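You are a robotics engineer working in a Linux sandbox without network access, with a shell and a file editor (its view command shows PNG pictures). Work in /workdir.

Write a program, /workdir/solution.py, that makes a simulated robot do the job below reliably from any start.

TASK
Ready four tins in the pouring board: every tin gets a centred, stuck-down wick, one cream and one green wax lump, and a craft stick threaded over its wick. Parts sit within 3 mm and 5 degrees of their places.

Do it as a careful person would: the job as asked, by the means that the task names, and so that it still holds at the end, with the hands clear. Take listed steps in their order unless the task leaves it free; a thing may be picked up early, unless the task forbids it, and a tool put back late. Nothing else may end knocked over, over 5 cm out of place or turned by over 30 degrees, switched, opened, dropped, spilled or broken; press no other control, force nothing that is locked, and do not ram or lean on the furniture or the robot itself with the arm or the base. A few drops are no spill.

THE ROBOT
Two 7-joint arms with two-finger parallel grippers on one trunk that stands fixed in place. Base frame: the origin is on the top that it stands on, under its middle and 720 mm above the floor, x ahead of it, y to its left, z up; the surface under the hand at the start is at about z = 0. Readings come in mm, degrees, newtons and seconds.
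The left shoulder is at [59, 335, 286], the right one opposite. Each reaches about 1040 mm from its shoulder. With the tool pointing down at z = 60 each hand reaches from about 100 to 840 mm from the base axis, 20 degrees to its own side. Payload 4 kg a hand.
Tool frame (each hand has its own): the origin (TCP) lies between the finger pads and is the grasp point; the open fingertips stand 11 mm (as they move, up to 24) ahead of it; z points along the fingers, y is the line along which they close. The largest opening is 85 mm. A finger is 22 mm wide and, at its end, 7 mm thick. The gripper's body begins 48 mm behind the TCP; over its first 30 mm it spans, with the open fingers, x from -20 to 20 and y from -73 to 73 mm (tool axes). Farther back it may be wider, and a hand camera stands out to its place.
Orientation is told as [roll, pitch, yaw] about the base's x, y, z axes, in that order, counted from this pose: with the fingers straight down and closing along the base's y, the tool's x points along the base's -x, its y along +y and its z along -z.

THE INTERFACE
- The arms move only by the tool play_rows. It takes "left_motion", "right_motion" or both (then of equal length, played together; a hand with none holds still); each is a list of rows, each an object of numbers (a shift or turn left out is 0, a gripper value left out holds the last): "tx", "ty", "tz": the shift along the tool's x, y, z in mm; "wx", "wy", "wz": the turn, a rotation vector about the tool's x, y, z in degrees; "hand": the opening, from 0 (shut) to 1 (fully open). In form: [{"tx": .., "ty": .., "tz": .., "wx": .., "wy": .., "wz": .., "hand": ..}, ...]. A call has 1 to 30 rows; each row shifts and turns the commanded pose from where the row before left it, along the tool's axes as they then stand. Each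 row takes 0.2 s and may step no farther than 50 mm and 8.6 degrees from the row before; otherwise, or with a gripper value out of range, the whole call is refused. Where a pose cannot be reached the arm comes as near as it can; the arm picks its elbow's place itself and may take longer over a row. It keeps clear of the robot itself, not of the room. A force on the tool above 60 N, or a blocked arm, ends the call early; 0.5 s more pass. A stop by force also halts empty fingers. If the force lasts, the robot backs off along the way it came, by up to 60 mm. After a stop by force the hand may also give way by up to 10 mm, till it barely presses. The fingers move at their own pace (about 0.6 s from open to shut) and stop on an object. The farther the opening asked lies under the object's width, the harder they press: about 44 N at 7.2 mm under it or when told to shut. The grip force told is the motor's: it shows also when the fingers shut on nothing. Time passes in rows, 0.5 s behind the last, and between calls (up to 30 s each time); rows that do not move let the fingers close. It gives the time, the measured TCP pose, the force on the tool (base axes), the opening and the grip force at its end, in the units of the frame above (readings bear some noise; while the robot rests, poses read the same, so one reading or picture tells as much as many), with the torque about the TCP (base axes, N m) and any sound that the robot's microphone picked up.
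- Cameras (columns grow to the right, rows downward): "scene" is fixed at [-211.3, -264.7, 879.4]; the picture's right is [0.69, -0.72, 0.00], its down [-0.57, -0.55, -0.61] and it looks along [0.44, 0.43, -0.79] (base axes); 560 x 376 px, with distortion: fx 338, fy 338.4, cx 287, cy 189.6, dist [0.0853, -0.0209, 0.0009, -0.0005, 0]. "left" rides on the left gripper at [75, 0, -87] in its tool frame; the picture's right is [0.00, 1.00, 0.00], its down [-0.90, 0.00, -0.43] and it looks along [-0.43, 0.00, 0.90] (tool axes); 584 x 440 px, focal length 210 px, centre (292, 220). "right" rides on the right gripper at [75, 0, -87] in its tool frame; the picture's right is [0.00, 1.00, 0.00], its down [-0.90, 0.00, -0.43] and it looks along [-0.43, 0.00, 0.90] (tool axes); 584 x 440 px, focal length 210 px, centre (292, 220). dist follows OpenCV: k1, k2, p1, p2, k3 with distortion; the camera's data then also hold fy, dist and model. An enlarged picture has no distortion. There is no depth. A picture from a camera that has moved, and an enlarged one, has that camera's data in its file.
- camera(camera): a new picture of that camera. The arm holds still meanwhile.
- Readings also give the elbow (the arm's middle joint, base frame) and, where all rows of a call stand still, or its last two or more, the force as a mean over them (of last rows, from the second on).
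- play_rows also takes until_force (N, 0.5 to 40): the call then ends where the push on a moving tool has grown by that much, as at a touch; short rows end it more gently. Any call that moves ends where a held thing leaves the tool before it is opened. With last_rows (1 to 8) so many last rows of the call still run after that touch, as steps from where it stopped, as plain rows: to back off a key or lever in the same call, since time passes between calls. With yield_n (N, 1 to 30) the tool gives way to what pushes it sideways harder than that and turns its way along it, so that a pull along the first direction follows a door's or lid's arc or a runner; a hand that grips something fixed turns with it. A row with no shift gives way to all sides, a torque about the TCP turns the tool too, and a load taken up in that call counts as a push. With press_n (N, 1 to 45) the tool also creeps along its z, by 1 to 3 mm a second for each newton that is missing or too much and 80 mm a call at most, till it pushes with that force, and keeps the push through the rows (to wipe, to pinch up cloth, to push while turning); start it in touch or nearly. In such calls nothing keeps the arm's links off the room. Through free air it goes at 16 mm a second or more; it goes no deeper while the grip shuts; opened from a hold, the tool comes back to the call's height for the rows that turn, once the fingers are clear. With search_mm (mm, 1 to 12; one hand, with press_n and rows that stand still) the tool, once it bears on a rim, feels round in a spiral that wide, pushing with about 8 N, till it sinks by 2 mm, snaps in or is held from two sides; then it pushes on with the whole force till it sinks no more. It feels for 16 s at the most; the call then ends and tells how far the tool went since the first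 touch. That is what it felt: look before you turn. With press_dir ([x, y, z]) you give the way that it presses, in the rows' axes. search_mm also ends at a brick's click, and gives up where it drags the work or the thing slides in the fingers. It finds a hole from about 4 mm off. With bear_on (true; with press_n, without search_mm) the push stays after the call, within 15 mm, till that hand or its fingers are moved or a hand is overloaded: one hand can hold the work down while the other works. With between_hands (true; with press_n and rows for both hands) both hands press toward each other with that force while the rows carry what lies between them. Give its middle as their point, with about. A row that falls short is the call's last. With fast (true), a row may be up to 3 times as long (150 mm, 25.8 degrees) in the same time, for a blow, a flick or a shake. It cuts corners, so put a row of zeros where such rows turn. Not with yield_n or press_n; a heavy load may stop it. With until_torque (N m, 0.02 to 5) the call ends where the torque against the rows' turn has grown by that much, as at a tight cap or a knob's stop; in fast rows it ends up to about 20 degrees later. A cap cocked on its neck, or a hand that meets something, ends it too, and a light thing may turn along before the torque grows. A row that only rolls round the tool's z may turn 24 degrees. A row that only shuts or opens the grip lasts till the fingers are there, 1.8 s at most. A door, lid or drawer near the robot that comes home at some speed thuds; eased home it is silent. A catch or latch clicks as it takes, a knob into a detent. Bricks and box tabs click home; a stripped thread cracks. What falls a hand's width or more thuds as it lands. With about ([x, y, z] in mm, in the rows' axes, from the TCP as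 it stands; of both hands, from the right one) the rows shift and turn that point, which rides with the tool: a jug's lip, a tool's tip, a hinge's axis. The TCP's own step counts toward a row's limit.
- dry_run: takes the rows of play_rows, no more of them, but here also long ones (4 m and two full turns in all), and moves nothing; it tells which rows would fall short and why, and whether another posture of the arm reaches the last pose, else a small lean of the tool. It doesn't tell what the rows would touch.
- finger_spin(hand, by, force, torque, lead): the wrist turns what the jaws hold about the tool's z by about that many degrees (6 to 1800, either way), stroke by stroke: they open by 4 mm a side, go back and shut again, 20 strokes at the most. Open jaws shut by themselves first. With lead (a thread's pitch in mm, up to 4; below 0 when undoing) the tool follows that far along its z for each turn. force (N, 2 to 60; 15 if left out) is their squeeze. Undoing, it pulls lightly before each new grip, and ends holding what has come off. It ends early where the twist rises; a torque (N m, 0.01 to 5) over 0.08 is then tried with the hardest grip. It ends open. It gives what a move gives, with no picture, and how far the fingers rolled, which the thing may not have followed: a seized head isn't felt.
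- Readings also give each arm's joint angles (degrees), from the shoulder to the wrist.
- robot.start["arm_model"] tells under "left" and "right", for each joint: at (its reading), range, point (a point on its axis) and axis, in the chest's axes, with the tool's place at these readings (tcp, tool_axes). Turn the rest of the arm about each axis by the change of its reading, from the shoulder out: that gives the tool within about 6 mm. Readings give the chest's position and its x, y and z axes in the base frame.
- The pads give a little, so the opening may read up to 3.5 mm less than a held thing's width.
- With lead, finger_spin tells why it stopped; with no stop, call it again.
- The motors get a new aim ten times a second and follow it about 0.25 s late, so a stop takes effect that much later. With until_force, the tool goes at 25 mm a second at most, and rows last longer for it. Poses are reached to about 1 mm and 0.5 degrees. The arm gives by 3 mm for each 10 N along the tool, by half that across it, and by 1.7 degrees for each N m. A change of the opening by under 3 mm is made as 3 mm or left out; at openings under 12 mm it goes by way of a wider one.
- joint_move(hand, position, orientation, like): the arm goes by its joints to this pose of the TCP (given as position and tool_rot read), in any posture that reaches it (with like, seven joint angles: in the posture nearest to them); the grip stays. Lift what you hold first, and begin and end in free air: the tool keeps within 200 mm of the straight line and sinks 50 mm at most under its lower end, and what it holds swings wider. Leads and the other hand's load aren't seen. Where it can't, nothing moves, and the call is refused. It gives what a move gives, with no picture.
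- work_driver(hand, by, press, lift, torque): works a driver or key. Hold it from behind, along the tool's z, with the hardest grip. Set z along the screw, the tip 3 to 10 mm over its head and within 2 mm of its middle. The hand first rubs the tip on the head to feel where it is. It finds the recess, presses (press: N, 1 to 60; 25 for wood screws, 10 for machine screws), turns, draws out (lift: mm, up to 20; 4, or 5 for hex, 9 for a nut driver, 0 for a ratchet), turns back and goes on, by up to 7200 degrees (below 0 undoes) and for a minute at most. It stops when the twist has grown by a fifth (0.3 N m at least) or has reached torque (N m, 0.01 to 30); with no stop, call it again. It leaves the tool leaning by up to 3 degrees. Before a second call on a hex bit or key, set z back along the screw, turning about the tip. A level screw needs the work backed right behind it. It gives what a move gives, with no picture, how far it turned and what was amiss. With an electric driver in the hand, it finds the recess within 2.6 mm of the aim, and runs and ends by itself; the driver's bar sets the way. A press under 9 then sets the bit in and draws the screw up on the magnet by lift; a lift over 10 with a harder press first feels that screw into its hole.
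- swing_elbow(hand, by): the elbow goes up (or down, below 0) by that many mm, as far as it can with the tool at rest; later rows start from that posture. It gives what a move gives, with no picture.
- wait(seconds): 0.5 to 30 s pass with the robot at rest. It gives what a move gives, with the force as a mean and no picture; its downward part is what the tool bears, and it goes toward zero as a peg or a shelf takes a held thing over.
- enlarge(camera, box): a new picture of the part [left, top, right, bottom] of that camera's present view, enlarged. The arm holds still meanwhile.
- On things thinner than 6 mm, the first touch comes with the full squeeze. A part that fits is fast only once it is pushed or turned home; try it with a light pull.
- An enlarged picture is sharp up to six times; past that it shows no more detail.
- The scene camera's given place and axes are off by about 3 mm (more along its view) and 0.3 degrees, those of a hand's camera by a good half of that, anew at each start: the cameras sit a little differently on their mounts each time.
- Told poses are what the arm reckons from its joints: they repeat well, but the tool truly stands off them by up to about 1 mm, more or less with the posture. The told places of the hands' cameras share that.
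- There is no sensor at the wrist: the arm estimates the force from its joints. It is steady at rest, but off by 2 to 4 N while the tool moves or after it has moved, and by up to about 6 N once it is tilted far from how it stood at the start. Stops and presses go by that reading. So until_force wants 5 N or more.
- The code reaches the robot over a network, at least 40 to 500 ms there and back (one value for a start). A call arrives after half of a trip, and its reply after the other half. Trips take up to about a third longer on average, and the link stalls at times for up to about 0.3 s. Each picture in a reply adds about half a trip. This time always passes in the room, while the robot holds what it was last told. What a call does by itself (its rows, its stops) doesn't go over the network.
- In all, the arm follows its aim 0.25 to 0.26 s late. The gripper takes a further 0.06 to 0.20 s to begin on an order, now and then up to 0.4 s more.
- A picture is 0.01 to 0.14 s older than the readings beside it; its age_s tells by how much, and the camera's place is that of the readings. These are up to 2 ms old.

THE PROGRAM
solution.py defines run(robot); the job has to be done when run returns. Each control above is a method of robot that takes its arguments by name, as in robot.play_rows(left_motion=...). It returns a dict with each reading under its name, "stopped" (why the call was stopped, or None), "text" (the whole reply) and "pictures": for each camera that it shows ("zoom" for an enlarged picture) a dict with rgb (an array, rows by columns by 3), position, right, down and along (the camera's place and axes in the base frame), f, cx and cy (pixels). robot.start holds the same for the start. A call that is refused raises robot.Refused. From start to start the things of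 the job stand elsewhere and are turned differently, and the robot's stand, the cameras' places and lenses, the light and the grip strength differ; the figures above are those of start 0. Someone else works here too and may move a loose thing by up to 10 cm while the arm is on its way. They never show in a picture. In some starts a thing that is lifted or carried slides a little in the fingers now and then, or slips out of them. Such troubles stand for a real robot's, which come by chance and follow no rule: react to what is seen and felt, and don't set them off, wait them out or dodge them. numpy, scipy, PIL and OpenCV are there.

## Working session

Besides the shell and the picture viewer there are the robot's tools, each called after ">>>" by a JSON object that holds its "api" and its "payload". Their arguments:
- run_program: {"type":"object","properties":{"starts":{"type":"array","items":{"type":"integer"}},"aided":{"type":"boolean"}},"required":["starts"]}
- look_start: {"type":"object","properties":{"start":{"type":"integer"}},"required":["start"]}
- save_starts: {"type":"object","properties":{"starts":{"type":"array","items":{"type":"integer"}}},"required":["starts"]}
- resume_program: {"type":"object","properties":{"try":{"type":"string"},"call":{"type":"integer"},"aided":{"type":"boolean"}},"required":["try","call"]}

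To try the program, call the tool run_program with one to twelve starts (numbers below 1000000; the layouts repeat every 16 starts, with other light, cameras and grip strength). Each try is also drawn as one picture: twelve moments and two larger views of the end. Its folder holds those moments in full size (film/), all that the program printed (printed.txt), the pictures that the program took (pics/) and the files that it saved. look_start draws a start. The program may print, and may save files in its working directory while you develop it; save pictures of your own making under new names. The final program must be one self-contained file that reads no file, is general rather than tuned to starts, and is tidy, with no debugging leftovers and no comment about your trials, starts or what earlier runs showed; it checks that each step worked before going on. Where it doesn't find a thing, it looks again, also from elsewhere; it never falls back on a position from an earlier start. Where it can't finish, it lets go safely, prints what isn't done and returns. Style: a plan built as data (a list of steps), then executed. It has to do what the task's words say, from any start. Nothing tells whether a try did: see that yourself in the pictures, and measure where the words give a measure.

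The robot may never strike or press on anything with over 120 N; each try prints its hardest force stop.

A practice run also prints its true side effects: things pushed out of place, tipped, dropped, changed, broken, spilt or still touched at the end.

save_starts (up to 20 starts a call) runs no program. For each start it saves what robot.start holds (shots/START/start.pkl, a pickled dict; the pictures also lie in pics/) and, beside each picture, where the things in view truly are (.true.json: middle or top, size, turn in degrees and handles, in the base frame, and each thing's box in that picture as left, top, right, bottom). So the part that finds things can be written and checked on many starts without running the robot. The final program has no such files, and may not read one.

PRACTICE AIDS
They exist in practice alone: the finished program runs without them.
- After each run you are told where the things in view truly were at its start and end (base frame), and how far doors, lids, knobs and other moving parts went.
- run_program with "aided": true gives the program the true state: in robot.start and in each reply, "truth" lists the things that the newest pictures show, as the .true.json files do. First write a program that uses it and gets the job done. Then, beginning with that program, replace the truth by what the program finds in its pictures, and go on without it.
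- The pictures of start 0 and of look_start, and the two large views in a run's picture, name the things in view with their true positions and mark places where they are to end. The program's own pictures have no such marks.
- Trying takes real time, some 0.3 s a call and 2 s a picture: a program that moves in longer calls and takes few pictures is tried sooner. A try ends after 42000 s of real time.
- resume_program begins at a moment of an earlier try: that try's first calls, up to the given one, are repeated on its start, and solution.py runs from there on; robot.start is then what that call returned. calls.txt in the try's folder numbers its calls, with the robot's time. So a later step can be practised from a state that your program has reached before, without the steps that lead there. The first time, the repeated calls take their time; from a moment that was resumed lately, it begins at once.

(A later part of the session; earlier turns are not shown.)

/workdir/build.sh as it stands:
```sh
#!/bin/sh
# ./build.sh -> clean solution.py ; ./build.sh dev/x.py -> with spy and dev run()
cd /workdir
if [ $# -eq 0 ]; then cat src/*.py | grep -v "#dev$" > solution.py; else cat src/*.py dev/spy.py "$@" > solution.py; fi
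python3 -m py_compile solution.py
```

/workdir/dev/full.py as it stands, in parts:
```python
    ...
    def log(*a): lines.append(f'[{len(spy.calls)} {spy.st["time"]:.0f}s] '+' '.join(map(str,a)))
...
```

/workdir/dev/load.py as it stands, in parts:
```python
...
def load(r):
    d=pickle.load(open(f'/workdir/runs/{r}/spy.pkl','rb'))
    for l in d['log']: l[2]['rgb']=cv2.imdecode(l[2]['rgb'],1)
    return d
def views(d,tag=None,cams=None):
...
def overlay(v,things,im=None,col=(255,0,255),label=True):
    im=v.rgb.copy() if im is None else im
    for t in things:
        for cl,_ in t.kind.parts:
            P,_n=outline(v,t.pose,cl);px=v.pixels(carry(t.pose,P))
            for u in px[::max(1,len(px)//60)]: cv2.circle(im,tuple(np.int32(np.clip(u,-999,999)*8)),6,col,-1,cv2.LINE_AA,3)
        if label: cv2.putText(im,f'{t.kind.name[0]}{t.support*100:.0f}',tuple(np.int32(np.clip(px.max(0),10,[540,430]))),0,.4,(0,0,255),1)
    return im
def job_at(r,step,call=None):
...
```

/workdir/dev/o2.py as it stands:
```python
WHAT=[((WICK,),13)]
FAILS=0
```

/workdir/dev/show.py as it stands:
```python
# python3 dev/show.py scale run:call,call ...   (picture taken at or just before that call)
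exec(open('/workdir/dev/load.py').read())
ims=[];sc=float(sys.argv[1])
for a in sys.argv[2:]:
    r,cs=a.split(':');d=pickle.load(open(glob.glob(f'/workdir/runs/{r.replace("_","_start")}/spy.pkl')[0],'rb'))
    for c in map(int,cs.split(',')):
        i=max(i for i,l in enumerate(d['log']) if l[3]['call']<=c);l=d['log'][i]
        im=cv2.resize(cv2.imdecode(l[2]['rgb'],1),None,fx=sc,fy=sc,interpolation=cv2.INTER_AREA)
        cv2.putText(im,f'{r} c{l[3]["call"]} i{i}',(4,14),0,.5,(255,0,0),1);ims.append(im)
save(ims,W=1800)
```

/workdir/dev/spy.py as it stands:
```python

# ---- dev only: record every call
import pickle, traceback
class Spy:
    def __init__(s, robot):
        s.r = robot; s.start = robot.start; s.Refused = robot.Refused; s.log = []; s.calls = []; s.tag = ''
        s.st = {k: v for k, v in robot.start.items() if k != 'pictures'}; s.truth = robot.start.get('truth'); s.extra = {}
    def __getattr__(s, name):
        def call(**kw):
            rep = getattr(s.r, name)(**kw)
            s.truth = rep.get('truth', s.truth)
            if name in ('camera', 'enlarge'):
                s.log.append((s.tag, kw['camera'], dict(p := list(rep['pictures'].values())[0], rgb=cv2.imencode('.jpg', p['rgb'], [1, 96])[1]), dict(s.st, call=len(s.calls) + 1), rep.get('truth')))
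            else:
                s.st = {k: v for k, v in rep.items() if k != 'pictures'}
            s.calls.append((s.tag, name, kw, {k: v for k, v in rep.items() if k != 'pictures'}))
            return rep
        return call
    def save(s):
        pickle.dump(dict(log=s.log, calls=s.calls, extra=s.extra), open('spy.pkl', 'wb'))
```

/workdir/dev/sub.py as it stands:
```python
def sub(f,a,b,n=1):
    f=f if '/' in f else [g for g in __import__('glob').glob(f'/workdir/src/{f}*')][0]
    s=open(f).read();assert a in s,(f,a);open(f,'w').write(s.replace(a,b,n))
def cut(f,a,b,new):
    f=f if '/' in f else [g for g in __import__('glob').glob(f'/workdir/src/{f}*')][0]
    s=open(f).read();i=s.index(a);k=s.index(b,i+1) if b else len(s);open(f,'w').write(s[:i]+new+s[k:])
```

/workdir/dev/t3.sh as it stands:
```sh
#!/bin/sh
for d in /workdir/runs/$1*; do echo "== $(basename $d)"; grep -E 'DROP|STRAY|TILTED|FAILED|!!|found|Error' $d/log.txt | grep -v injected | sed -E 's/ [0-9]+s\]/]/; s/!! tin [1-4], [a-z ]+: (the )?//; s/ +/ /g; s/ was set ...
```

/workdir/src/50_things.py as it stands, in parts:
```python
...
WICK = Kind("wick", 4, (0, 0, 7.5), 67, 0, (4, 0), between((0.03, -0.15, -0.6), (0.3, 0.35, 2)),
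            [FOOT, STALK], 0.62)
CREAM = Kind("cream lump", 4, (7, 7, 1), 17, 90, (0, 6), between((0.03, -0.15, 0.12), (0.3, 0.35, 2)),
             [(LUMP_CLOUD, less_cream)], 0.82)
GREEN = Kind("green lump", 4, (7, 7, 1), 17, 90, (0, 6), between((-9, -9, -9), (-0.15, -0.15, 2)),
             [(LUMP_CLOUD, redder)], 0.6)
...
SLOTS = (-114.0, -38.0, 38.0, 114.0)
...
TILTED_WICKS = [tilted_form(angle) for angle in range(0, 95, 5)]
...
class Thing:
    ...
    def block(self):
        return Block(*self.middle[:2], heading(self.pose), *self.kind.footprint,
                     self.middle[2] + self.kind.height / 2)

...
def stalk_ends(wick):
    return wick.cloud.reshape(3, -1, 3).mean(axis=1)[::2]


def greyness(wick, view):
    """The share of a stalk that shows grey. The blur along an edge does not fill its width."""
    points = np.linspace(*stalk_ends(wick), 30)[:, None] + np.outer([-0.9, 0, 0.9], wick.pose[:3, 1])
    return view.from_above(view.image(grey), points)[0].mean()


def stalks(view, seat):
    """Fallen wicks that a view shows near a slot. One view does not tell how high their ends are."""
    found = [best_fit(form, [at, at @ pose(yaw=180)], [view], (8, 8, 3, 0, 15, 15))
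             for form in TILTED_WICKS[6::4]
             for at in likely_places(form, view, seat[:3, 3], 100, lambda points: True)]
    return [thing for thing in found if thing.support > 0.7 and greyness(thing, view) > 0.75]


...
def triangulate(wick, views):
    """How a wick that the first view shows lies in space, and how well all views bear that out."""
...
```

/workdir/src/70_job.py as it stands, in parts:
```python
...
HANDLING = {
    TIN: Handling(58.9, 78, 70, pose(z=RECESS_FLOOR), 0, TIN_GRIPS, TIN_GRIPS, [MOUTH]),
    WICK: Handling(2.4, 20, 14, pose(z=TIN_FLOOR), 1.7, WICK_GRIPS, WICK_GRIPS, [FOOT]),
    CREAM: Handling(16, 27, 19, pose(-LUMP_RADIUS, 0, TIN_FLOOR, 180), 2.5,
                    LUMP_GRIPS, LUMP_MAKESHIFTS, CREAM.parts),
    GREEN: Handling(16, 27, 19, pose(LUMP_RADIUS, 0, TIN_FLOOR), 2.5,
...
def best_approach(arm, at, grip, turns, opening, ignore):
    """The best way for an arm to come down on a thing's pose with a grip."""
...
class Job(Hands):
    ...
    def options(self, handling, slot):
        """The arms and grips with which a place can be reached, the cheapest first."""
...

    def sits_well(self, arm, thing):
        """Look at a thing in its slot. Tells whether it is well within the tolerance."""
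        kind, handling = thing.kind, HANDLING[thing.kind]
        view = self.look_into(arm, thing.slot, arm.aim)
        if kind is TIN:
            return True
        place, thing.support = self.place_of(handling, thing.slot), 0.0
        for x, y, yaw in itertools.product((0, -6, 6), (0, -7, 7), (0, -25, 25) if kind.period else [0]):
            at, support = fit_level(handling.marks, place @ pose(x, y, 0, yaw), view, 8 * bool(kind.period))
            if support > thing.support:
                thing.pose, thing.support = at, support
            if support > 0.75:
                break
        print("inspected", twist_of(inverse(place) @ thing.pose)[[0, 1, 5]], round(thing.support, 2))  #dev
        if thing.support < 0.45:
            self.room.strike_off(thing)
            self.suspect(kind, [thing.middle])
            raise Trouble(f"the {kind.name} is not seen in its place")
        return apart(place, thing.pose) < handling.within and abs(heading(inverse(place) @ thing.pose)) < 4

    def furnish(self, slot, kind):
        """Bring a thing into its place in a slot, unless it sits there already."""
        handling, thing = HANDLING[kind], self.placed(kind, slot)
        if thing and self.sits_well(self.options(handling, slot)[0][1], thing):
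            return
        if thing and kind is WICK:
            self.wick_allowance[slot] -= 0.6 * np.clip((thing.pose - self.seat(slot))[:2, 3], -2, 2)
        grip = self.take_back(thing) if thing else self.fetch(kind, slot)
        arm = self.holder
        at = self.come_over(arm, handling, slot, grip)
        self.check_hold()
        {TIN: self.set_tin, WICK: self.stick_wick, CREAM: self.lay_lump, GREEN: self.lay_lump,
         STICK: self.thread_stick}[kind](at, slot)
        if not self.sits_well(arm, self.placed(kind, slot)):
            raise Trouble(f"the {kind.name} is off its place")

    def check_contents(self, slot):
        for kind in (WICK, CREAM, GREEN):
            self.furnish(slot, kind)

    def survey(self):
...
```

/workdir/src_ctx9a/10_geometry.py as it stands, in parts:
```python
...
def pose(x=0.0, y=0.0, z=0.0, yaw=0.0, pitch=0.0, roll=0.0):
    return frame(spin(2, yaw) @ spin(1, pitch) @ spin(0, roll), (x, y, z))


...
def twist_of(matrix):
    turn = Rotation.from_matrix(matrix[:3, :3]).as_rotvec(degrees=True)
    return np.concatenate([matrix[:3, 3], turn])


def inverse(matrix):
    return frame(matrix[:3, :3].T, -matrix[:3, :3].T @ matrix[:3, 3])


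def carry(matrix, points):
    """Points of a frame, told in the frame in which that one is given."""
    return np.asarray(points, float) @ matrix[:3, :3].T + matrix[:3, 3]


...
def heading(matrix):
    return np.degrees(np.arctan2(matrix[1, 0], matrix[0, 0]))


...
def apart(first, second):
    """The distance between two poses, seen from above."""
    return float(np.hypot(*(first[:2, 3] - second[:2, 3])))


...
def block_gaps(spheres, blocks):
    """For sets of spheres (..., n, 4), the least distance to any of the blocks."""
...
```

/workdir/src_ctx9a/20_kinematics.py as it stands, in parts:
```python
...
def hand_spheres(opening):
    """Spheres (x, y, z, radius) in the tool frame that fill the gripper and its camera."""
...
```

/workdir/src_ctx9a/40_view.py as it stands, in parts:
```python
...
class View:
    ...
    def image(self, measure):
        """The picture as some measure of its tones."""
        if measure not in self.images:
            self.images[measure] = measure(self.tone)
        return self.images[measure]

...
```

```bash
cd /workdir && python3 - <<'E'
exec(open('dev/sub.py').read())
sub('70','def sits_well(self, arm, thing):','def sits_well(self, arm, thing, leeway=0.0):')
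sub('70','''        return apart(place, thing.pose) < handling.within and abs(heading(inverse(place) @ thing.pose)) < 4''','''        turn = heading(inverse(place) @ thing.pose)
        return apart(place, thing.pose) < handling.within + leeway and abs(turn) < 4''')
sub('70','def furnish(self, slot, kind):','def furnish(self, slot, kind, leeway=0.0):')
sub('70','self.sits_well(self.options(handling, slot)[0][1], thing):','self.sits_well(self.options(handling, slot)[0][1], thing, leeway):')
sub('70','''        for kind in (WICK, CREAM, GREEN):
            self.furnish(slot, kind)
''','''        """Put right what has shifted in a tin. A wick between the lumps is not moved for a trifle."""
        self.furnish(slot, WICK, leeway=0.6)
        self.furnish(slot, CREAM)
        self.furnish(slot, GREEN)
''')
E
./build.sh dev/full.py dev/onboard.py dev/o2.py
```

```text
(no output)
```

>>> {"api": "run_program", "payload": {"starts": [226,228,233,230,232,234], "aided": true}}

```text
start 226: the program ran to its end; ended at 1235 s after 603 calls; force stops 1, the hardest at 71 N; side effects: none; picture: runs/059_start226/film.png
truly, at the start (base frame, mm): pouring board middle [271.0, 374.0, 9.0], turned 48.0 degrees; small gold tin middle [433.0, 253.0, 20.0], turned -30.0 degrees; sticky-footed wick middle [260.0, 180.0, 37.0], turned -51.0 degrees; soy wax lump middle [684.0, 699.0, 9.0], turned 23.0 degrees; green wax lump middle [354.0, 330.0, 9.0], turned -104.0 degrees; drilled craft stick middle [390.0, 50.0, 15.0], turned -136.0 degrees; small gold tin middle [584.0, 748.0, 20.0], turned -122.0 degrees; sticky-footed wick middle [224.0, 151.0, 37.0], turned -51.0 degrees; soy wax lump middle [606.0, 453.0, 9.0], turned 139.0 degrees; green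 wax lump middle [584.0, 581.0, 9.0], turned -132.0 degrees; drilled craft stick middle [355.0, 17.0, 15.0], turned -136.0 degrees; small gold tin middle [412.0, 141.0, 20.0], turned -169.0 degrees; sticky-footed wick middle [188.0, 122.0, 37.0], turned -51.0 degrees; soy wax lump middle [516.0, 461.0, 9.0], turned 77.0 degrees; green wax lump middle [702.0, 358.0, 9.0], turned 99.0 degrees; drilled craft stick middle [321.0, -16.0, 15.0], turned -136.0 degrees
truly, at the end (base frame, mm): pouring board middle [271.0, 375.0, 9.0], turned 48.0 degrees; small gold tin middle [348.0, 460.0, 28.0], turned 3.0 degrees; sticky-footed wick middle [247.0, 347.0, 44.0], turned -144.0 degrees; soy wax lump middle [684.0, 699.0, 9.0], turned 23.0 degrees; green wax lump middle [354.0, 330.0, 9.0], turned -104.0 degrees; drilled craft stick middle [390.0, 50.0, 15.0], turned -136.0 degrees; small gold tin middle [196.0, 290.0, 28.0], turned 91.0 degrees; sticky-footed wick middle [348.0, 459.0, 45.0], turned -35.0 degrees; soy wax lump middle [606.0, 453.0, 9.0], turned 139.0 degrees; green wax lump middle [584.0, 581.0, 9.0], turned -132.0 degrees; drilled craft stick middle [355.0, 17.0, 15.0], turned -136.0 degrees; small gold tin middle [297.0, 403.0, 28.0], turned -121.0 degrees; sticky-footed wick middle [298.0, 402.0, 45.0], turned 41.0 degrees; soy wax lump middle [516.0, 461.0, 9.0], turned 77.0 degrees; green wax lump middle [702.0, 358.0, 9.0], turned 99.0 degrees; drilled craft stick middle [321.0, -16.0, 15.0], turned -136.0 degrees

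start 228: the program ran to its end; ended at 1034 s after 534 calls; force stops 0; side effects: none; picture: runs/059_start228/film.png
truly, at the start (base frame, mm): pouring board middle [268.0, 118.0, 9.0], turned 30.0 degrees; small gold tin middle [127.0, 478.0, 20.0], turned 42.0 degrees; sticky-footed wick middle [240.0, -114.0, 37.0], turned 5.0 degrees; soy wax lump middle [501.0, 192.0, 9.0], turned 107.0 degrees; green wax lump middle [303.0, 642.0, 9.0], turned -104.0 degrees; drilled craft stick middle [469.0, -144.0, 15.0], turned -119.0 degrees; small gold tin middle [461.0, 376.0, 20.0], turned 91.0 degrees; sticky-footed wick middle [244.0, -159.0, 37.0], turned 5.0 degrees; soy wax lump middle [154.0, 672.0, 9.0], turned -15.0 degrees; green wax lump middle [458.0, 446.0, 9.0], turned -68.0 degrees; drilled craft stick middle [445.0, -186.0, 15.0], turned -119.0 degrees; small gold tin middle [271.0, 369.0, 20.0], turned 113.0 degrees; sticky-footed wick middle [247.0, -205.0, 37.0], turned 5.0 degrees; soy wax lump middle [376.0, 551.0, 15.0], turned -92.0 degrees; green wax lump middle [450.0, 311.0, 9.0], turned 58.0 degrees; drilled craft stick middle [422.0, -228.0, 15.0], turned -119.0 degrees
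truly, at the end (base frame, mm): pouring board middle [268.0, 117.0, 9.0], turned 29.0 degrees; small gold tin middle [301.0, 136.0, 28.0], turned 101.0 degrees; soy wax lump middle [501.0, 192.0, 9.0], turned 107.0 degrees; drilled craft stick middle [469.0, -144.0, 15.0], turned -119.0 degrees; small gold tin middle [235.0, 99.0, 28.0], turned 45.0 degrees; green wax lump middle [458.0, 446.0, 9.0], turned -68.0 degrees; drilled craft stick middle [445.0, -186.0, 15.0], turned -119.0 degrees; small gold tin middle [367.0, 173.0, 28.0], turned 128.0 degrees; sticky-footed wick middle [305.0, 149.0, 38.0], turned 110.0 degrees; soy wax lump middle [376.0, 551.0, 15.0], turned -92.0 degrees; green wax lump middle [450.0, 311.0, 9.0], turned 58.0 degrees; drilled craft stick middle [422.0, -228.0, 15.0], turned -119.0 degrees; small gold tin middle [168.0, 62.0, 28.0], turned -143.0 degrees; soy wax lump middle [339.0, 405.0, 9.0], turned 168.0 degrees; green wax lump middle [174.0, 330.0, 9.0], turned 45.0 degrees; drilled craft stick middle [399.0, -270.0, 15.0], turned -119.0 degrees

start 233: the program ran to its end; ended at 863 s after 495 calls; force stops 0; side effects: none; picture: runs/059_start233/film.png
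truly, at the start (base frame, mm): pouring board middle [310.0, 293.0, 9.0], turned -90.0 degrees; small gold tin middle [413.0, 652.0, 20.0], turned 142.0 degrees; sticky-footed wick middle [203.0, 112.0, 37.0], turned 5.0 degrees; soy wax lump middle [446.0, 558.0, 9.0], turned -26.0 degrees; green wax lump middle [517.0, 452.0, 9.0], turned 2.0 degrees; drilled craft stick middle [471.0, 68.0, 15.0], turned -123.0 degrees; small gold tin middle [371.0, 549.0, 20.0], turned -100.0 degrees; sticky-footed wick middle [207.0, 66.0, 37.0], turned 5.0 degrees; soy wax lump middle [273.0, 855.0, 9.0], turned 6.0 degrees; green wax lump middle [220.0, 433.0, 9.0], turned 83.0 degrees; drilled craft stick middle [446.0, 27.0, 15.0], turned -123.0 degrees; small gold tin middle [118.0, 435.0, 20.0], turned 139.0 degrees; sticky-footed wick middle [210.0, 20.0, 37.0], turned 5.0 degrees; soy wax lump middle [413.0, 724.0, 9.0], turned -136.0 degrees; green wax lump middle [289.0, 614.0, 8.0], turned 172.0 degrees; drilled craft stick middle [420.0, -13.0, 15.0], turned -123.0 degrees
truly, at the end (base frame, mm): pouring board middle [309.0, 293.0, 9.0], turned -90.0 degrees; small gold tin middle [309.0, 255.0, 28.0], turned 128.0 degrees; sticky-footed wick middle [286.0, 281.0, 34.0], turned -50.0 degrees; soy wax lump middle [446.0, 558.0, 9.0], turned -26.0 degrees; green wax lump middle [517.0, 452.0, 9.0], turned 2.0 degrees; drilled craft stick middle [471.0, 68.0, 15.0], turned -123.0 degrees; small gold tin middle [309.0, 331.0, 28.0], turned -100.0 degrees; sticky-footed wick middle [309.0, 407.0, 44.0], turned 50.0 degrees; soy wax lump middle [273.0, 855.0, 9.0], turned 6.0 degrees; green wax lump middle [220.0, 433.0, 9.0], turned 83.0 degrees; drilled craft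 stick middle [446.0, 27.0, 15.0], turned -123.0 degrees; small gold tin middle [310.0, 179.0, 28.0], turned 154.0 degrees; sticky-footed wick middle [264.0, 408.0, 27.0], turned -58.0 degrees; drilled craft stick middle [420.0, -13.0, 15.0], turned -123.0 degrees; small gold tin middle [309.0, 407.0, 28.0], turned -121.0 degrees; sticky-footed wick middle [309.0, 331.0, 45.0], turned 97.0 degrees

start 230: the program ran to its end; ended at 1217 s after 585 calls; force stops 1, the hardest at 60 N; side effects: none; picture: runs/059_start230/film.png
truly, at the start (base frame, mm): pouring board middle [270.0, 11.0, 9.0], turned -79.0 degrees; small gold tin middle [351.0, 556.0, 20.0], turned -33.0 degrees; soy wax lump middle [160.0, 120.0, 9.0], turned 53.0 degrees; green wax lump middle [168.0, 382.0, 9.0], turned 41.0 degrees; drilled craft stick middle [357.0, -262.0, 15.0], turned -53.0 degrees; small gold tin middle [543.0, -42.0, 20.0], turned -69.0 degrees; sticky-footed wick middle [193.0, -271.0, 37.0], turned 29.0 degrees; soy wax lump middle [441.0, -7.0, 9.0], turned -113.0 degrees; green wax lump middle [249.0, 298.0, 9.0], turned -172.0 degrees; drilled craft stick middle [386.0, -301.0, 15.0], turned -53.0 degrees; small gold tin middle [375.0, 284.0, 20.0], turned 117.0 degrees; sticky-footed wick middle [215.0, -312.0, 37.0], turned 29.0 degrees; soy wax lump middle [488.0, 370.0, 9.0], turned 19.0 degrees; green wax lump middle [286.0, 356.0, 15.0], turned 175.0 degrees; drilled craft stick middle [415.0, -339.0, 15.0], turned -53.0 degrees; small gold tin middle [571.0, 60.0, 20.0], turned 164.0 degrees
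truly, at the end (base frame, mm): pouring board middle [270.0, 10.0, 9.0], turned -79.0 degrees; small gold tin middle [292.0, -102.0, 28.0], turned -52.0 degrees; soy wax lump middle [160.0, 120.0, 9.0], turned 53.0 degrees; green wax lump middle [168.0, 382.0, 9.0], turned 41.0 degrees; drilled craft stick middle [357.0, -262.0, 15.0], turned -53.0 degrees; small gold tin middle [248.0, 122.0, 28.0], turned -73.0 degrees; soy wax lump middle [441.0, -7.0, 9.0], turned -113.0 degrees; green wax lump middle [249.0, 298.0, 9.0], turned -172.0 degrees; drilled craft stick middle [386.0, -301.0, 15.0], turned -53.0 degrees; small gold tin middle [277.0, -27.0, 28.0], turned 113.0 degrees; sticky-footed wick middle [262.0, 47.0, 45.0], turned 55.0 degrees; soy wax lump middle [488.0, 370.0, 9.0], turned 19.0 degrees; green wax lump middle [286.0, 356.0, 15.0], turned 175.0 degrees; drilled craft stick middle [415.0, -339.0, 15.0], turned -53.0 degrees; small gold tin middle [263.0, 48.0, 28.0], turned -155.0 degrees; sticky-footed wick middle [218.0, -23.0, 13.0], turned 159.0 degrees

start 232: the program ran to its end; ended at 1021 s after 537 calls; force stops 0; side effects: none; picture: runs/059_start232/film.png
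truly, at the start (base frame, mm): pouring board middle [319.0, 97.0, 9.0], turned -95.0 degrees; small gold tin middle [452.0, 45.0, 20.0], turned -40.0 degrees; sticky-footed wick middle [174.0, -101.0, 37.0], turned 8.0 degrees; soy wax lump middle [420.0, 234.0, 9.0], turned -162.0 degrees; green wax lump middle [276.0, 426.0, 9.0], turned 99.0 degrees; drilled craft stick middle [407.0, -132.0, 15.0], turned -92.0 degrees; small gold tin middle [199.0, 351.0, 20.0], turned -171.0 degrees; sticky-footed wick middle [180.0, -147.0, 37.0], turned 8.0 degrees; soy wax lump middle [547.0, 218.0, 9.0], turned -37.0 degrees; green wax lump middle [485.0, 411.0, 9.0], turned -91.0 degrees; drilled craft stick middle [406.0, -180.0, 15.0], turned -92.0 degrees; small gold tin middle [155.0, 587.0, 20.0], turned -3.0 degrees; sticky-footed wick middle [187.0, -192.0, 37.0], turned 8.0 degrees; soy wax lump middle [76.0, 148.0, 9.0], turned -147.0 degrees; green wax lump middle [346.0, 405.0, 9.0], turned 172.0 degrees; drilled craft stick middle [404.0, -228.0, 15.0], turned -92.0 degrees
truly, at the end (base frame, mm): pouring board middle [319.0, 97.0, 9.0], turned -95.0 degrees; small gold tin middle [329.0, 211.0, 28.0], turned -31.0 degrees; sticky-footed wick middle [310.0, -17.0, 44.0], turned -25.0 degrees; soy wax lump middle [420.0, 234.0, 9.0], turned -162.0 degrees; green wax lump middle [276.0, 426.0, 9.0], turned 99.0 degrees; drilled craft stick middle [407.0, -132.0, 15.0], turned -92.0 degrees; small gold tin middle [316.0, 59.0, 28.0], turned 149.0 degrees; sticky-footed wick middle [323.0, 135.0, 44.0], turned -45.0 degrees; soy wax lump middle [547.0, 218.0, 9.0], turned -37.0 degrees; green wax lump middle [485.0, 411.0, 9.0], turned -91.0 degrees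; drilled craft stick middle [406.0, -180.0, 15.0], turned -92.0 degrees; small gold tin middle [310.0, -16.0, 28.0], turned -158.0 degrees; sticky-footed wick middle [329.0, 212.0, 45.0], turned 18.0 degrees; soy wax lump middle [76.0, 148.0, 9.0], turned -147.0 degrees; green wax lump middle [346.0, 405.0, 9.0], turned 172.0 degrees; drilled craft stick middle [404.0, -228.0, 15.0], turned -92.0 degrees

start 234: the program ran to its end; ended at 680 s after 411 calls; force stops 0; side effects: none; picture: runs/059_start234/film.png
truly, at the start (base frame, mm): pouring board middle [325.0, 199.0, 9.0], turned -86.0 degrees; small gold tin middle [475.0, 205.0, 20.0], turned 57.0 degrees; sticky-footed wick middle [198.0, -42.0, 37.0], turned -31.0 degrees; soy wax lump middle [201.0, 246.0, 9.0], turned -34.0 degrees; green wax lump middle [402.0, 745.0, 9.0], turned 91.0 degrees; drilled craft stick middle [366.0, -36.0, 15.0], turned -65.0 degrees; small gold tin middle [355.0, 509.0, 20.0], turned 20.0 degrees; sticky-footed wick middle [174.0, -82.0, 37.0], turned -31.0 degrees; green wax lump middle [184.0, 404.0, 9.0], turned 80.0 degrees; drilled craft stick middle [387.0, -80.0, 15.0], turned -65.0 degrees; small gold tin middle [40.0, 563.0, 20.0], turned -142.0 degrees; sticky-footed wick middle [151.0, -122.0, 37.0], turned -31.0 degrees; soy wax lump middle [457.0, 592.0, 9.0], turned -111.0 degrees; green wax lump middle [446.0, 356.0, 9.0], turned 85.0 degrees; drilled craft stick middle [408.0, -123.0, 15.0], turned -65.0 degrees; small gold tin middle [263.0, 460.0, 20.0], turned -8.0 degrees
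truly, at the end (base frame, mm): pouring board middle [324.0, 199.0, 9.0], turned -86.0 degrees; small gold tin middle [316.0, 312.0, 28.0], turned 90.0 degrees; soy wax lump middle [201.0, 246.0, 9.0], turned -34.0 degrees; green wax lump middle [402.0, 745.0, 9.0], turned 91.0 degrees; drilled craft stick middle [366.0, -36.0, 15.0], turned -65.0 degrees; small gold tin middle [321.0, 237.0, 28.0], turned 8.0 degrees; green wax lump middle [184.0, 404.0, 9.0], turned 80.0 degrees; drilled craft stick middle [387.0, -80.0, 15.0], turned -65.0 degrees; small gold tin middle [332.0, 85.0, 28.0], turned -108.0 degrees; sticky-footed wick middle [327.0, 161.0, 45.0], turned 67.0 degrees; soy wax lump middle [457.0, 592.0, 9.0], turned -111.0 degrees; green wax lump middle [446.0, 356.0, 9.0], turned 85.0 degrees; drilled craft stick middle [408.0, -123.0, 15.0], turned -65.0 degrees; small gold tin middle [327.0, 161.0, 28.0], turned -109.0 degrees; sticky-footed wick middle [331.0, 84.0, 45.0], turned 28.0 degrees; soy wax lump middle [365.0, 747.0, 9.0], turned -157.0 degrees
```

```bash
cd /workdir; dev/t3.sh 059 1900
```

```text
== 059_start226
[30] found [136] left arm was stopped: stopped in row 3 (left hand): the force on the tool  [208] DROP wick 0 0.81 [([60,-65,13],111)] [215] TILTED [259 456 10] 70 3 0.46 [267] DROP wick 1 -0.12 [([54,-54,34],0)] [271] TILTED [223 398 36] 0 -164 0.77 [326] DROP wick 2 -0.35 [] [348] wick NL [366] wick relay [387] wick relay [435] found [442] wick NL [447] wick NL [454] wick NL [467] fingers missed the wick [475] wick NL [483] wick NL [496] fingers missed the wick [509] fingers missed the wick [522] fingers missed the wick [535] fingers missed the wick [543] wick NL [556] fingers missed the wick [569] fingers missed the wick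 [581] fingers missed the wick [594] fingers missed the wick [602] wick NL [602] FAILED tin 4,wick 

== 059_start228
[43] found [95] tin NL [135] tin NW [185] tin jammed [263] DROP wick 0 1.06 [([0,-1,44],0)] [266] STRAY wick 0 [ 1 0 18 0 0 150] 0.69 [318] DROP wick 1 -0.31 [] [322] TILTED [360 191 39] 45 78 0.85 [322] wick on the board cannot be gripped [330] TILTED [360 190 39] 45 78 0.85 [330] wick on the board cannot be gripped [338] TILTED [360 190 39] 45 78 0.81 [338] wick on the board cannot be gripped [383] DROP wick 2 0.23 [([-86,-10,38],50)] [387] TILTED [360 191 38] 45 78 0.78 [387] wick on the board cannot be gripped [397] TILTED [307 150 39] 50 54 0.6 [397] wick on the board cannot be gripped [407] TILTED [306 150 40] 50 54 0.58 [407] wick on the board cannot be gripped [534] found [534] no wick was found [534] FAILED tin 3,wick 

== 059_start230
[46] found [121] right arm was stopped: stopped in row 10 (right hand): the force on the to [234] DROP wick 0 0.39 [([-56,0,34],0)] [239] TILTED [237 176 24] 0 130 0.54 [291] DROP wick 1 -0.16 [([-89,7,38],50)] [297] TILTED [305 57 18] 90 101 0.32 [297] wick on the board cannot be gripped [307] TILTED [302 85 7] 90 101 0.33 [307] wick on the board cannot be gripped [311] TILTED [335 -78 8] 90 -79 0.37 [311] wick on the board cannot be gripped [321] TILTED [326 -35 8] 90 101 0.39 [321] wick on the board cannot be gripped [363] DROP wick 2 0.58 [([-165,7,38],50)] [369] TILTED [302 86 8] 90 101 0.39 [369] wick on the board cannot be gripped [373] TILTED [229 -21 46] 45 -83 0.66 [379] fingers missed the wick [388] TILTED [303 81 6] 90 101 0.35 [388] wick on the board cannot be gripped [392] TILTED [228 -25 51] 45 -86 0.69 [398] fingers missed the wick [403] TILTED [230 -63 61] 60 -86 0.38 [409] fingers missed the wick [414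] TILTED [298 105 5] 90 101 0.12 [414] wick on the board cannot be gripped [418] TILTED [301 90 7] 90 101 0.42 [418] wick on the board cannot be gripped [422] TILTED [229 -21 48] 45 -84 0.67 [428] fingers missed the wick [560] found [560] no wick can be reached [565] TILTED [303 84 8] 90 101 0.31 [565] wick on the board cannot be gripped [569] TILTED [326 -33 10] 85 102 0.49 [569] wick on the board cannot be gripped [575] TILTED [301 90 7] 90 101 0.34 [575] wick on the board cannot be gripped [579] TILTED [227 -23 47] 50 -88 0.54 [585] fingers missed the wick [585] FAILED tin 3,wick 

== 059_start232
[44] found [129] tin NL [135] tin NW [245] DROP wick 0 0.55 [([-98,-14,4],95)] [297] DROP wick 1 -0.22 [([-19,70,34],0)] [309] TILTED [398 148 26] 0 96 0.53 [375] DROP wick 2 0.1 [] [412] found [453] wick relay [471] DROP wick 3 0.54 [([-12,94,4],95)] [475] TILTED [394 -11 6] 60 170 0.19 [475] wick on the board cannot be gripped [479] TILTED [407 -12 3] 85 176 0.94 [496] wick NL [514] wick relay 

== 059_start233
[42] found [201] DROP wick 0 0.97 [([-7,-12,39],49)] [203] STRAY wick 0 [ -2 0 12 0 0 -107] 0.89 [221] wick NW [262] DROP wick 1 -0.46 [([-75,-44,27],142)] [318] wick NL [341] wick NL [351] wick NL [363] wick NL [374] wick NL [387] wick NL [396] wick NL [408] wick NL [417] wick NL [436] wick relay [456] wick relay [476] DROP wick 2 -0.19 [([-27,-22,34],120),([-154,-43,27],142)] [482] TILTED [284 280 36] 60 66 0.88 [482] wick on the board cannot be gripped [486] TILTED [284 280 35] 60 66 0.74 [486] wick on the board cannot be gripped [494] TILTED [284 280 34] 60 66 0.93 [494] wick on the board cannot be gripped [494] FAILED tin 3,wick 

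== 059_start234
[37] found [200] DROP wick 0 0.95 [([12,-12,44],0)] [202] STRAY wick 0 [ 12 -11 18 0 0 85] 0.87 [255] DROP wick 1 0.3 [([-36,58,34],0)] [259] TILTED [377 276 38] 0 -126 0.9 [311] DROP wick 2 0.94 [([7,-16,40],45)] [315] STRAY wick 2 [ 3 -2 10 0 0 -75] 0.93 [370] DROP wick 3 0.91 [] [374] STRAY wick 3 [ 1 0 12 0 0 -84] 0.92 
```

```bash
cd /workdir && python3 dev/show.py 0.5 059_226:440,442,462,465,494 059_230:297,373,428 059_228:322 059_233:482,338,349 2>&1 | tail -3; grep -E "^\[(13[0-9]|14[0-9]) " runs/059_start226/log.txt | cut -c1-220 | head; grep -E '^\[[0-9]+ [0-9]+s\] (09|10|11) ' runs/059_start228/log.txt; cat > /tmp/t.py <<'E'
exec(open('/workdir/dev/load.py').read())
j=job_at('059_start228',10,322)
f=TILTED_WICKS[9];w=Thing(f,pose(360,191,39-f.height/2,78))
print(stalk_ends(w),[np.round(t.block(),1) for t in j.room.things if t.slot==0])
for g in HANDLING[f].makeshifts[-6:]:
    T=w.pose@g.tool;S=hand_spheres(13);S[:,:3]=carry(T,S[:,:3])
    print(twist_of(g.tool)[:3],[(t.kind.name,round(float(block_gaps(S[None],[t.block()])[0]),1)) for t in j.room.things if block_gaps(S[None],[t.block()])[0]<8],[best_approach(a,w.upright,g.tool,[0],13,[]).cost for a in j.arms])
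E
python3 /tmp/t.py 2>&1 | tail -12 | cut -c1-250
```

```text
[131 246s]   board [ 272.4  375.4 -131.9] [100  92]
[135 261s]   pressed [-0.7 -0.1  2.1] [-1.4 -3.6 41.3]
[136 263s] !! tin 3, pressed home: the left arm was stopped: stopped in row 3 (left hand): the force on the tool passed its limit at 71 N (the readings are from after the stop); the commanded pose is now the measured one
[141 274s]   board [ 272.1  374.9 -131.9] [100  93]
[145 288s]   pressed [-1.2  0.7 -1. ] [ 0.2  1.4 29.4]
[146 290s]   pressed [-1.4  0.6 -1.4] [-0.1 -0.4 52.6]
[148 294s] 07 tin 4, set in
[245 404s] 09 tin 1, wick
[301 478s] 10 tin 2, wick
[365 631s] 11 tin 3, wick
[[355.66 170.6   18.14]
 [364.31 211.27  59.72]] [array([367.2, 172.2, 134.6,   0. ,   0. ,  29.5,  54. ,   0. ]), array([ 367.3,  172.7, -150.4,    0. ,    0. ,    7.5,   78. ,    0. ])]
[15.31  0.   56.65] [('tin', -5.4)] [inf, inf]
[15.31  0.   59.15] [('tin', -2.9)] [inf, inf]
[15.31 -0.   56.65] [('tin', -5.4)] [inf, inf]
[20.23 -0.   56.01] [('tin', -3.6)] [inf, inf]
[15.31 -0.   59.15] [('tin', -2.9)] [inf, inf]
[20.87 -0.   58.42] [('tin', -1.1)] [inf, inf]
```

View /workdir/pics/m.png

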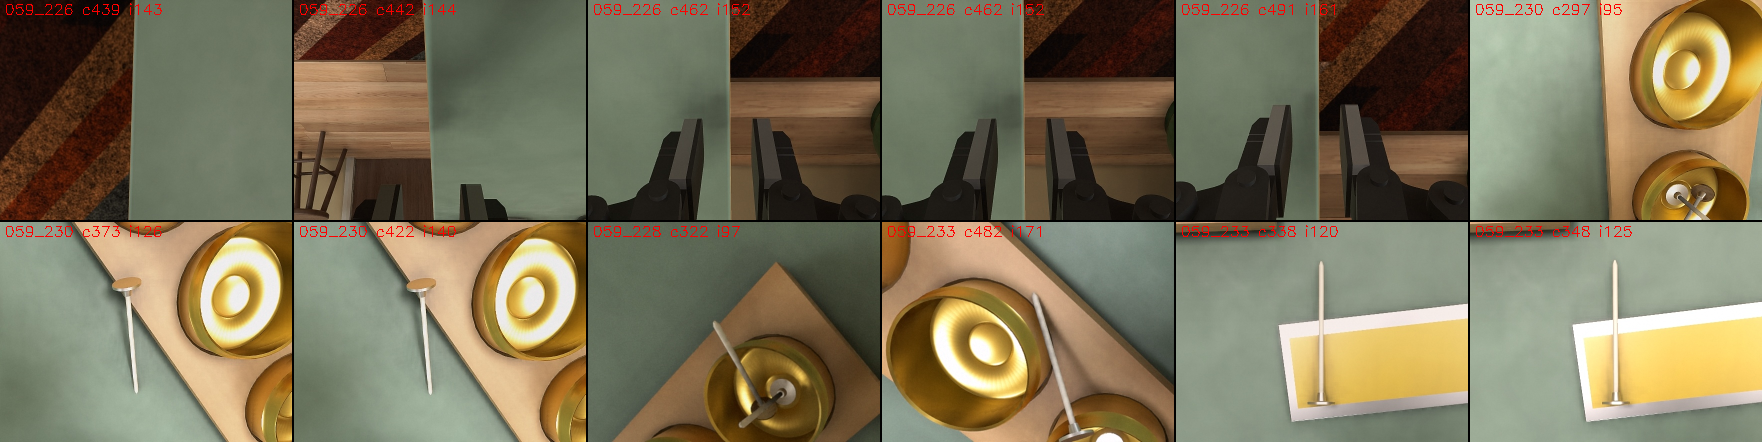

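```bash
cd /workdir && cat > /tmp/t.py <<'E'
exec(open('/workdir/dev/load.py').read())
d=load('059_start230');ims=[]
for c in (297,373,422):
    i=[i for i,l in enumerate(d['log']) if l[3]['call']<=c][-1];v,w=views(d,[i-1,i])
    b=[t for t in v.truth if t['name']=='pouring board'][0];B=pose(*b['centre'][:2],0,b['yaw']);seat=min((B@pose(s) for s in SLOTS),key=lambda s:apart(s,v.pose))
    F=sorted(stalks(v,seat),key=lambda t:-t.support)
    print([(round(t.support,2),round(float(greyness(t,v)),2)) for t in F],np.int32(v.pose[:3,3]),np.int32(w.pose[:3,3]))
    t,a=triangulate(F[0],[v,w])
    ims+=[overlay(v,F[:1]),np.dstack([np.uint8(255*v.image(grey))]*3),overlay(v,[t]),overlay(w,[t]),np.dstack([np.uint8(255*w.image(grey))]*3)]
save([cv2.resize(i,None,fx=.55,fy=.55,interpolation=cv2.INTER_AREA) for i in ims],W=1700)
for r in ('059_start226','058_start229'):
    j=job_at(r,12);print(j.room.half_size)
    import re
    for m in re.findall(r'measure 2 True 6 .*?\] \[(.*?)\]',open(f'/workdir/runs/{r}/log.txt').read())[-3:]: print(carry(inverse(j.room.table),list(map(float,m.split()))[:3]))
E
python3 /tmp/t.py 2>&1 | tail -12 | sed 's/np.float64//g' | cut -c1-250
```

```text
[((0.96), 0.89), ((0.95), 0.9), ((0.86), 0.96), ((0.84), 0.94), ((0.75), 0.98)] [265  29 215] [338  60 215]
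[((0.99), 0.76), ((0.98), 0.87), ((0.98), 0.82), ((0.98), 0.84), ((0.97), 0.87), ((0.97), 0.75), ((0.93), 0.95), ((0.93), 0.97), ((0.92), 0.99), ((0.91), 0.98)] [280 -44 215] [208   3 215]
[((0.98), 0.82), ((0.98), 0.78), ((0.98), 0.87), ((0.98), 0.84), ((0.98), 0.88), ((0.97), 0.89), ((0.97), 0.87), ((0.97), 0.99), ((0.96), 0.77), ((0.96), 1.0), ((0.96), 0.99), ((0.93), 1.0), ((0.76), 0.8)] [280 -45 235] [208   3 215]
((399.7284748000772), (914.038905897114))
[-397.48  342.46    0.  ]
[-397.42  269.84    5.  ]
[-397.28  349.75    0.  ]
((399.9845879325723), (953.3037405683835))
[-394.54  240.64    0.  ]
[-394.57  253.44    0.  ]
```

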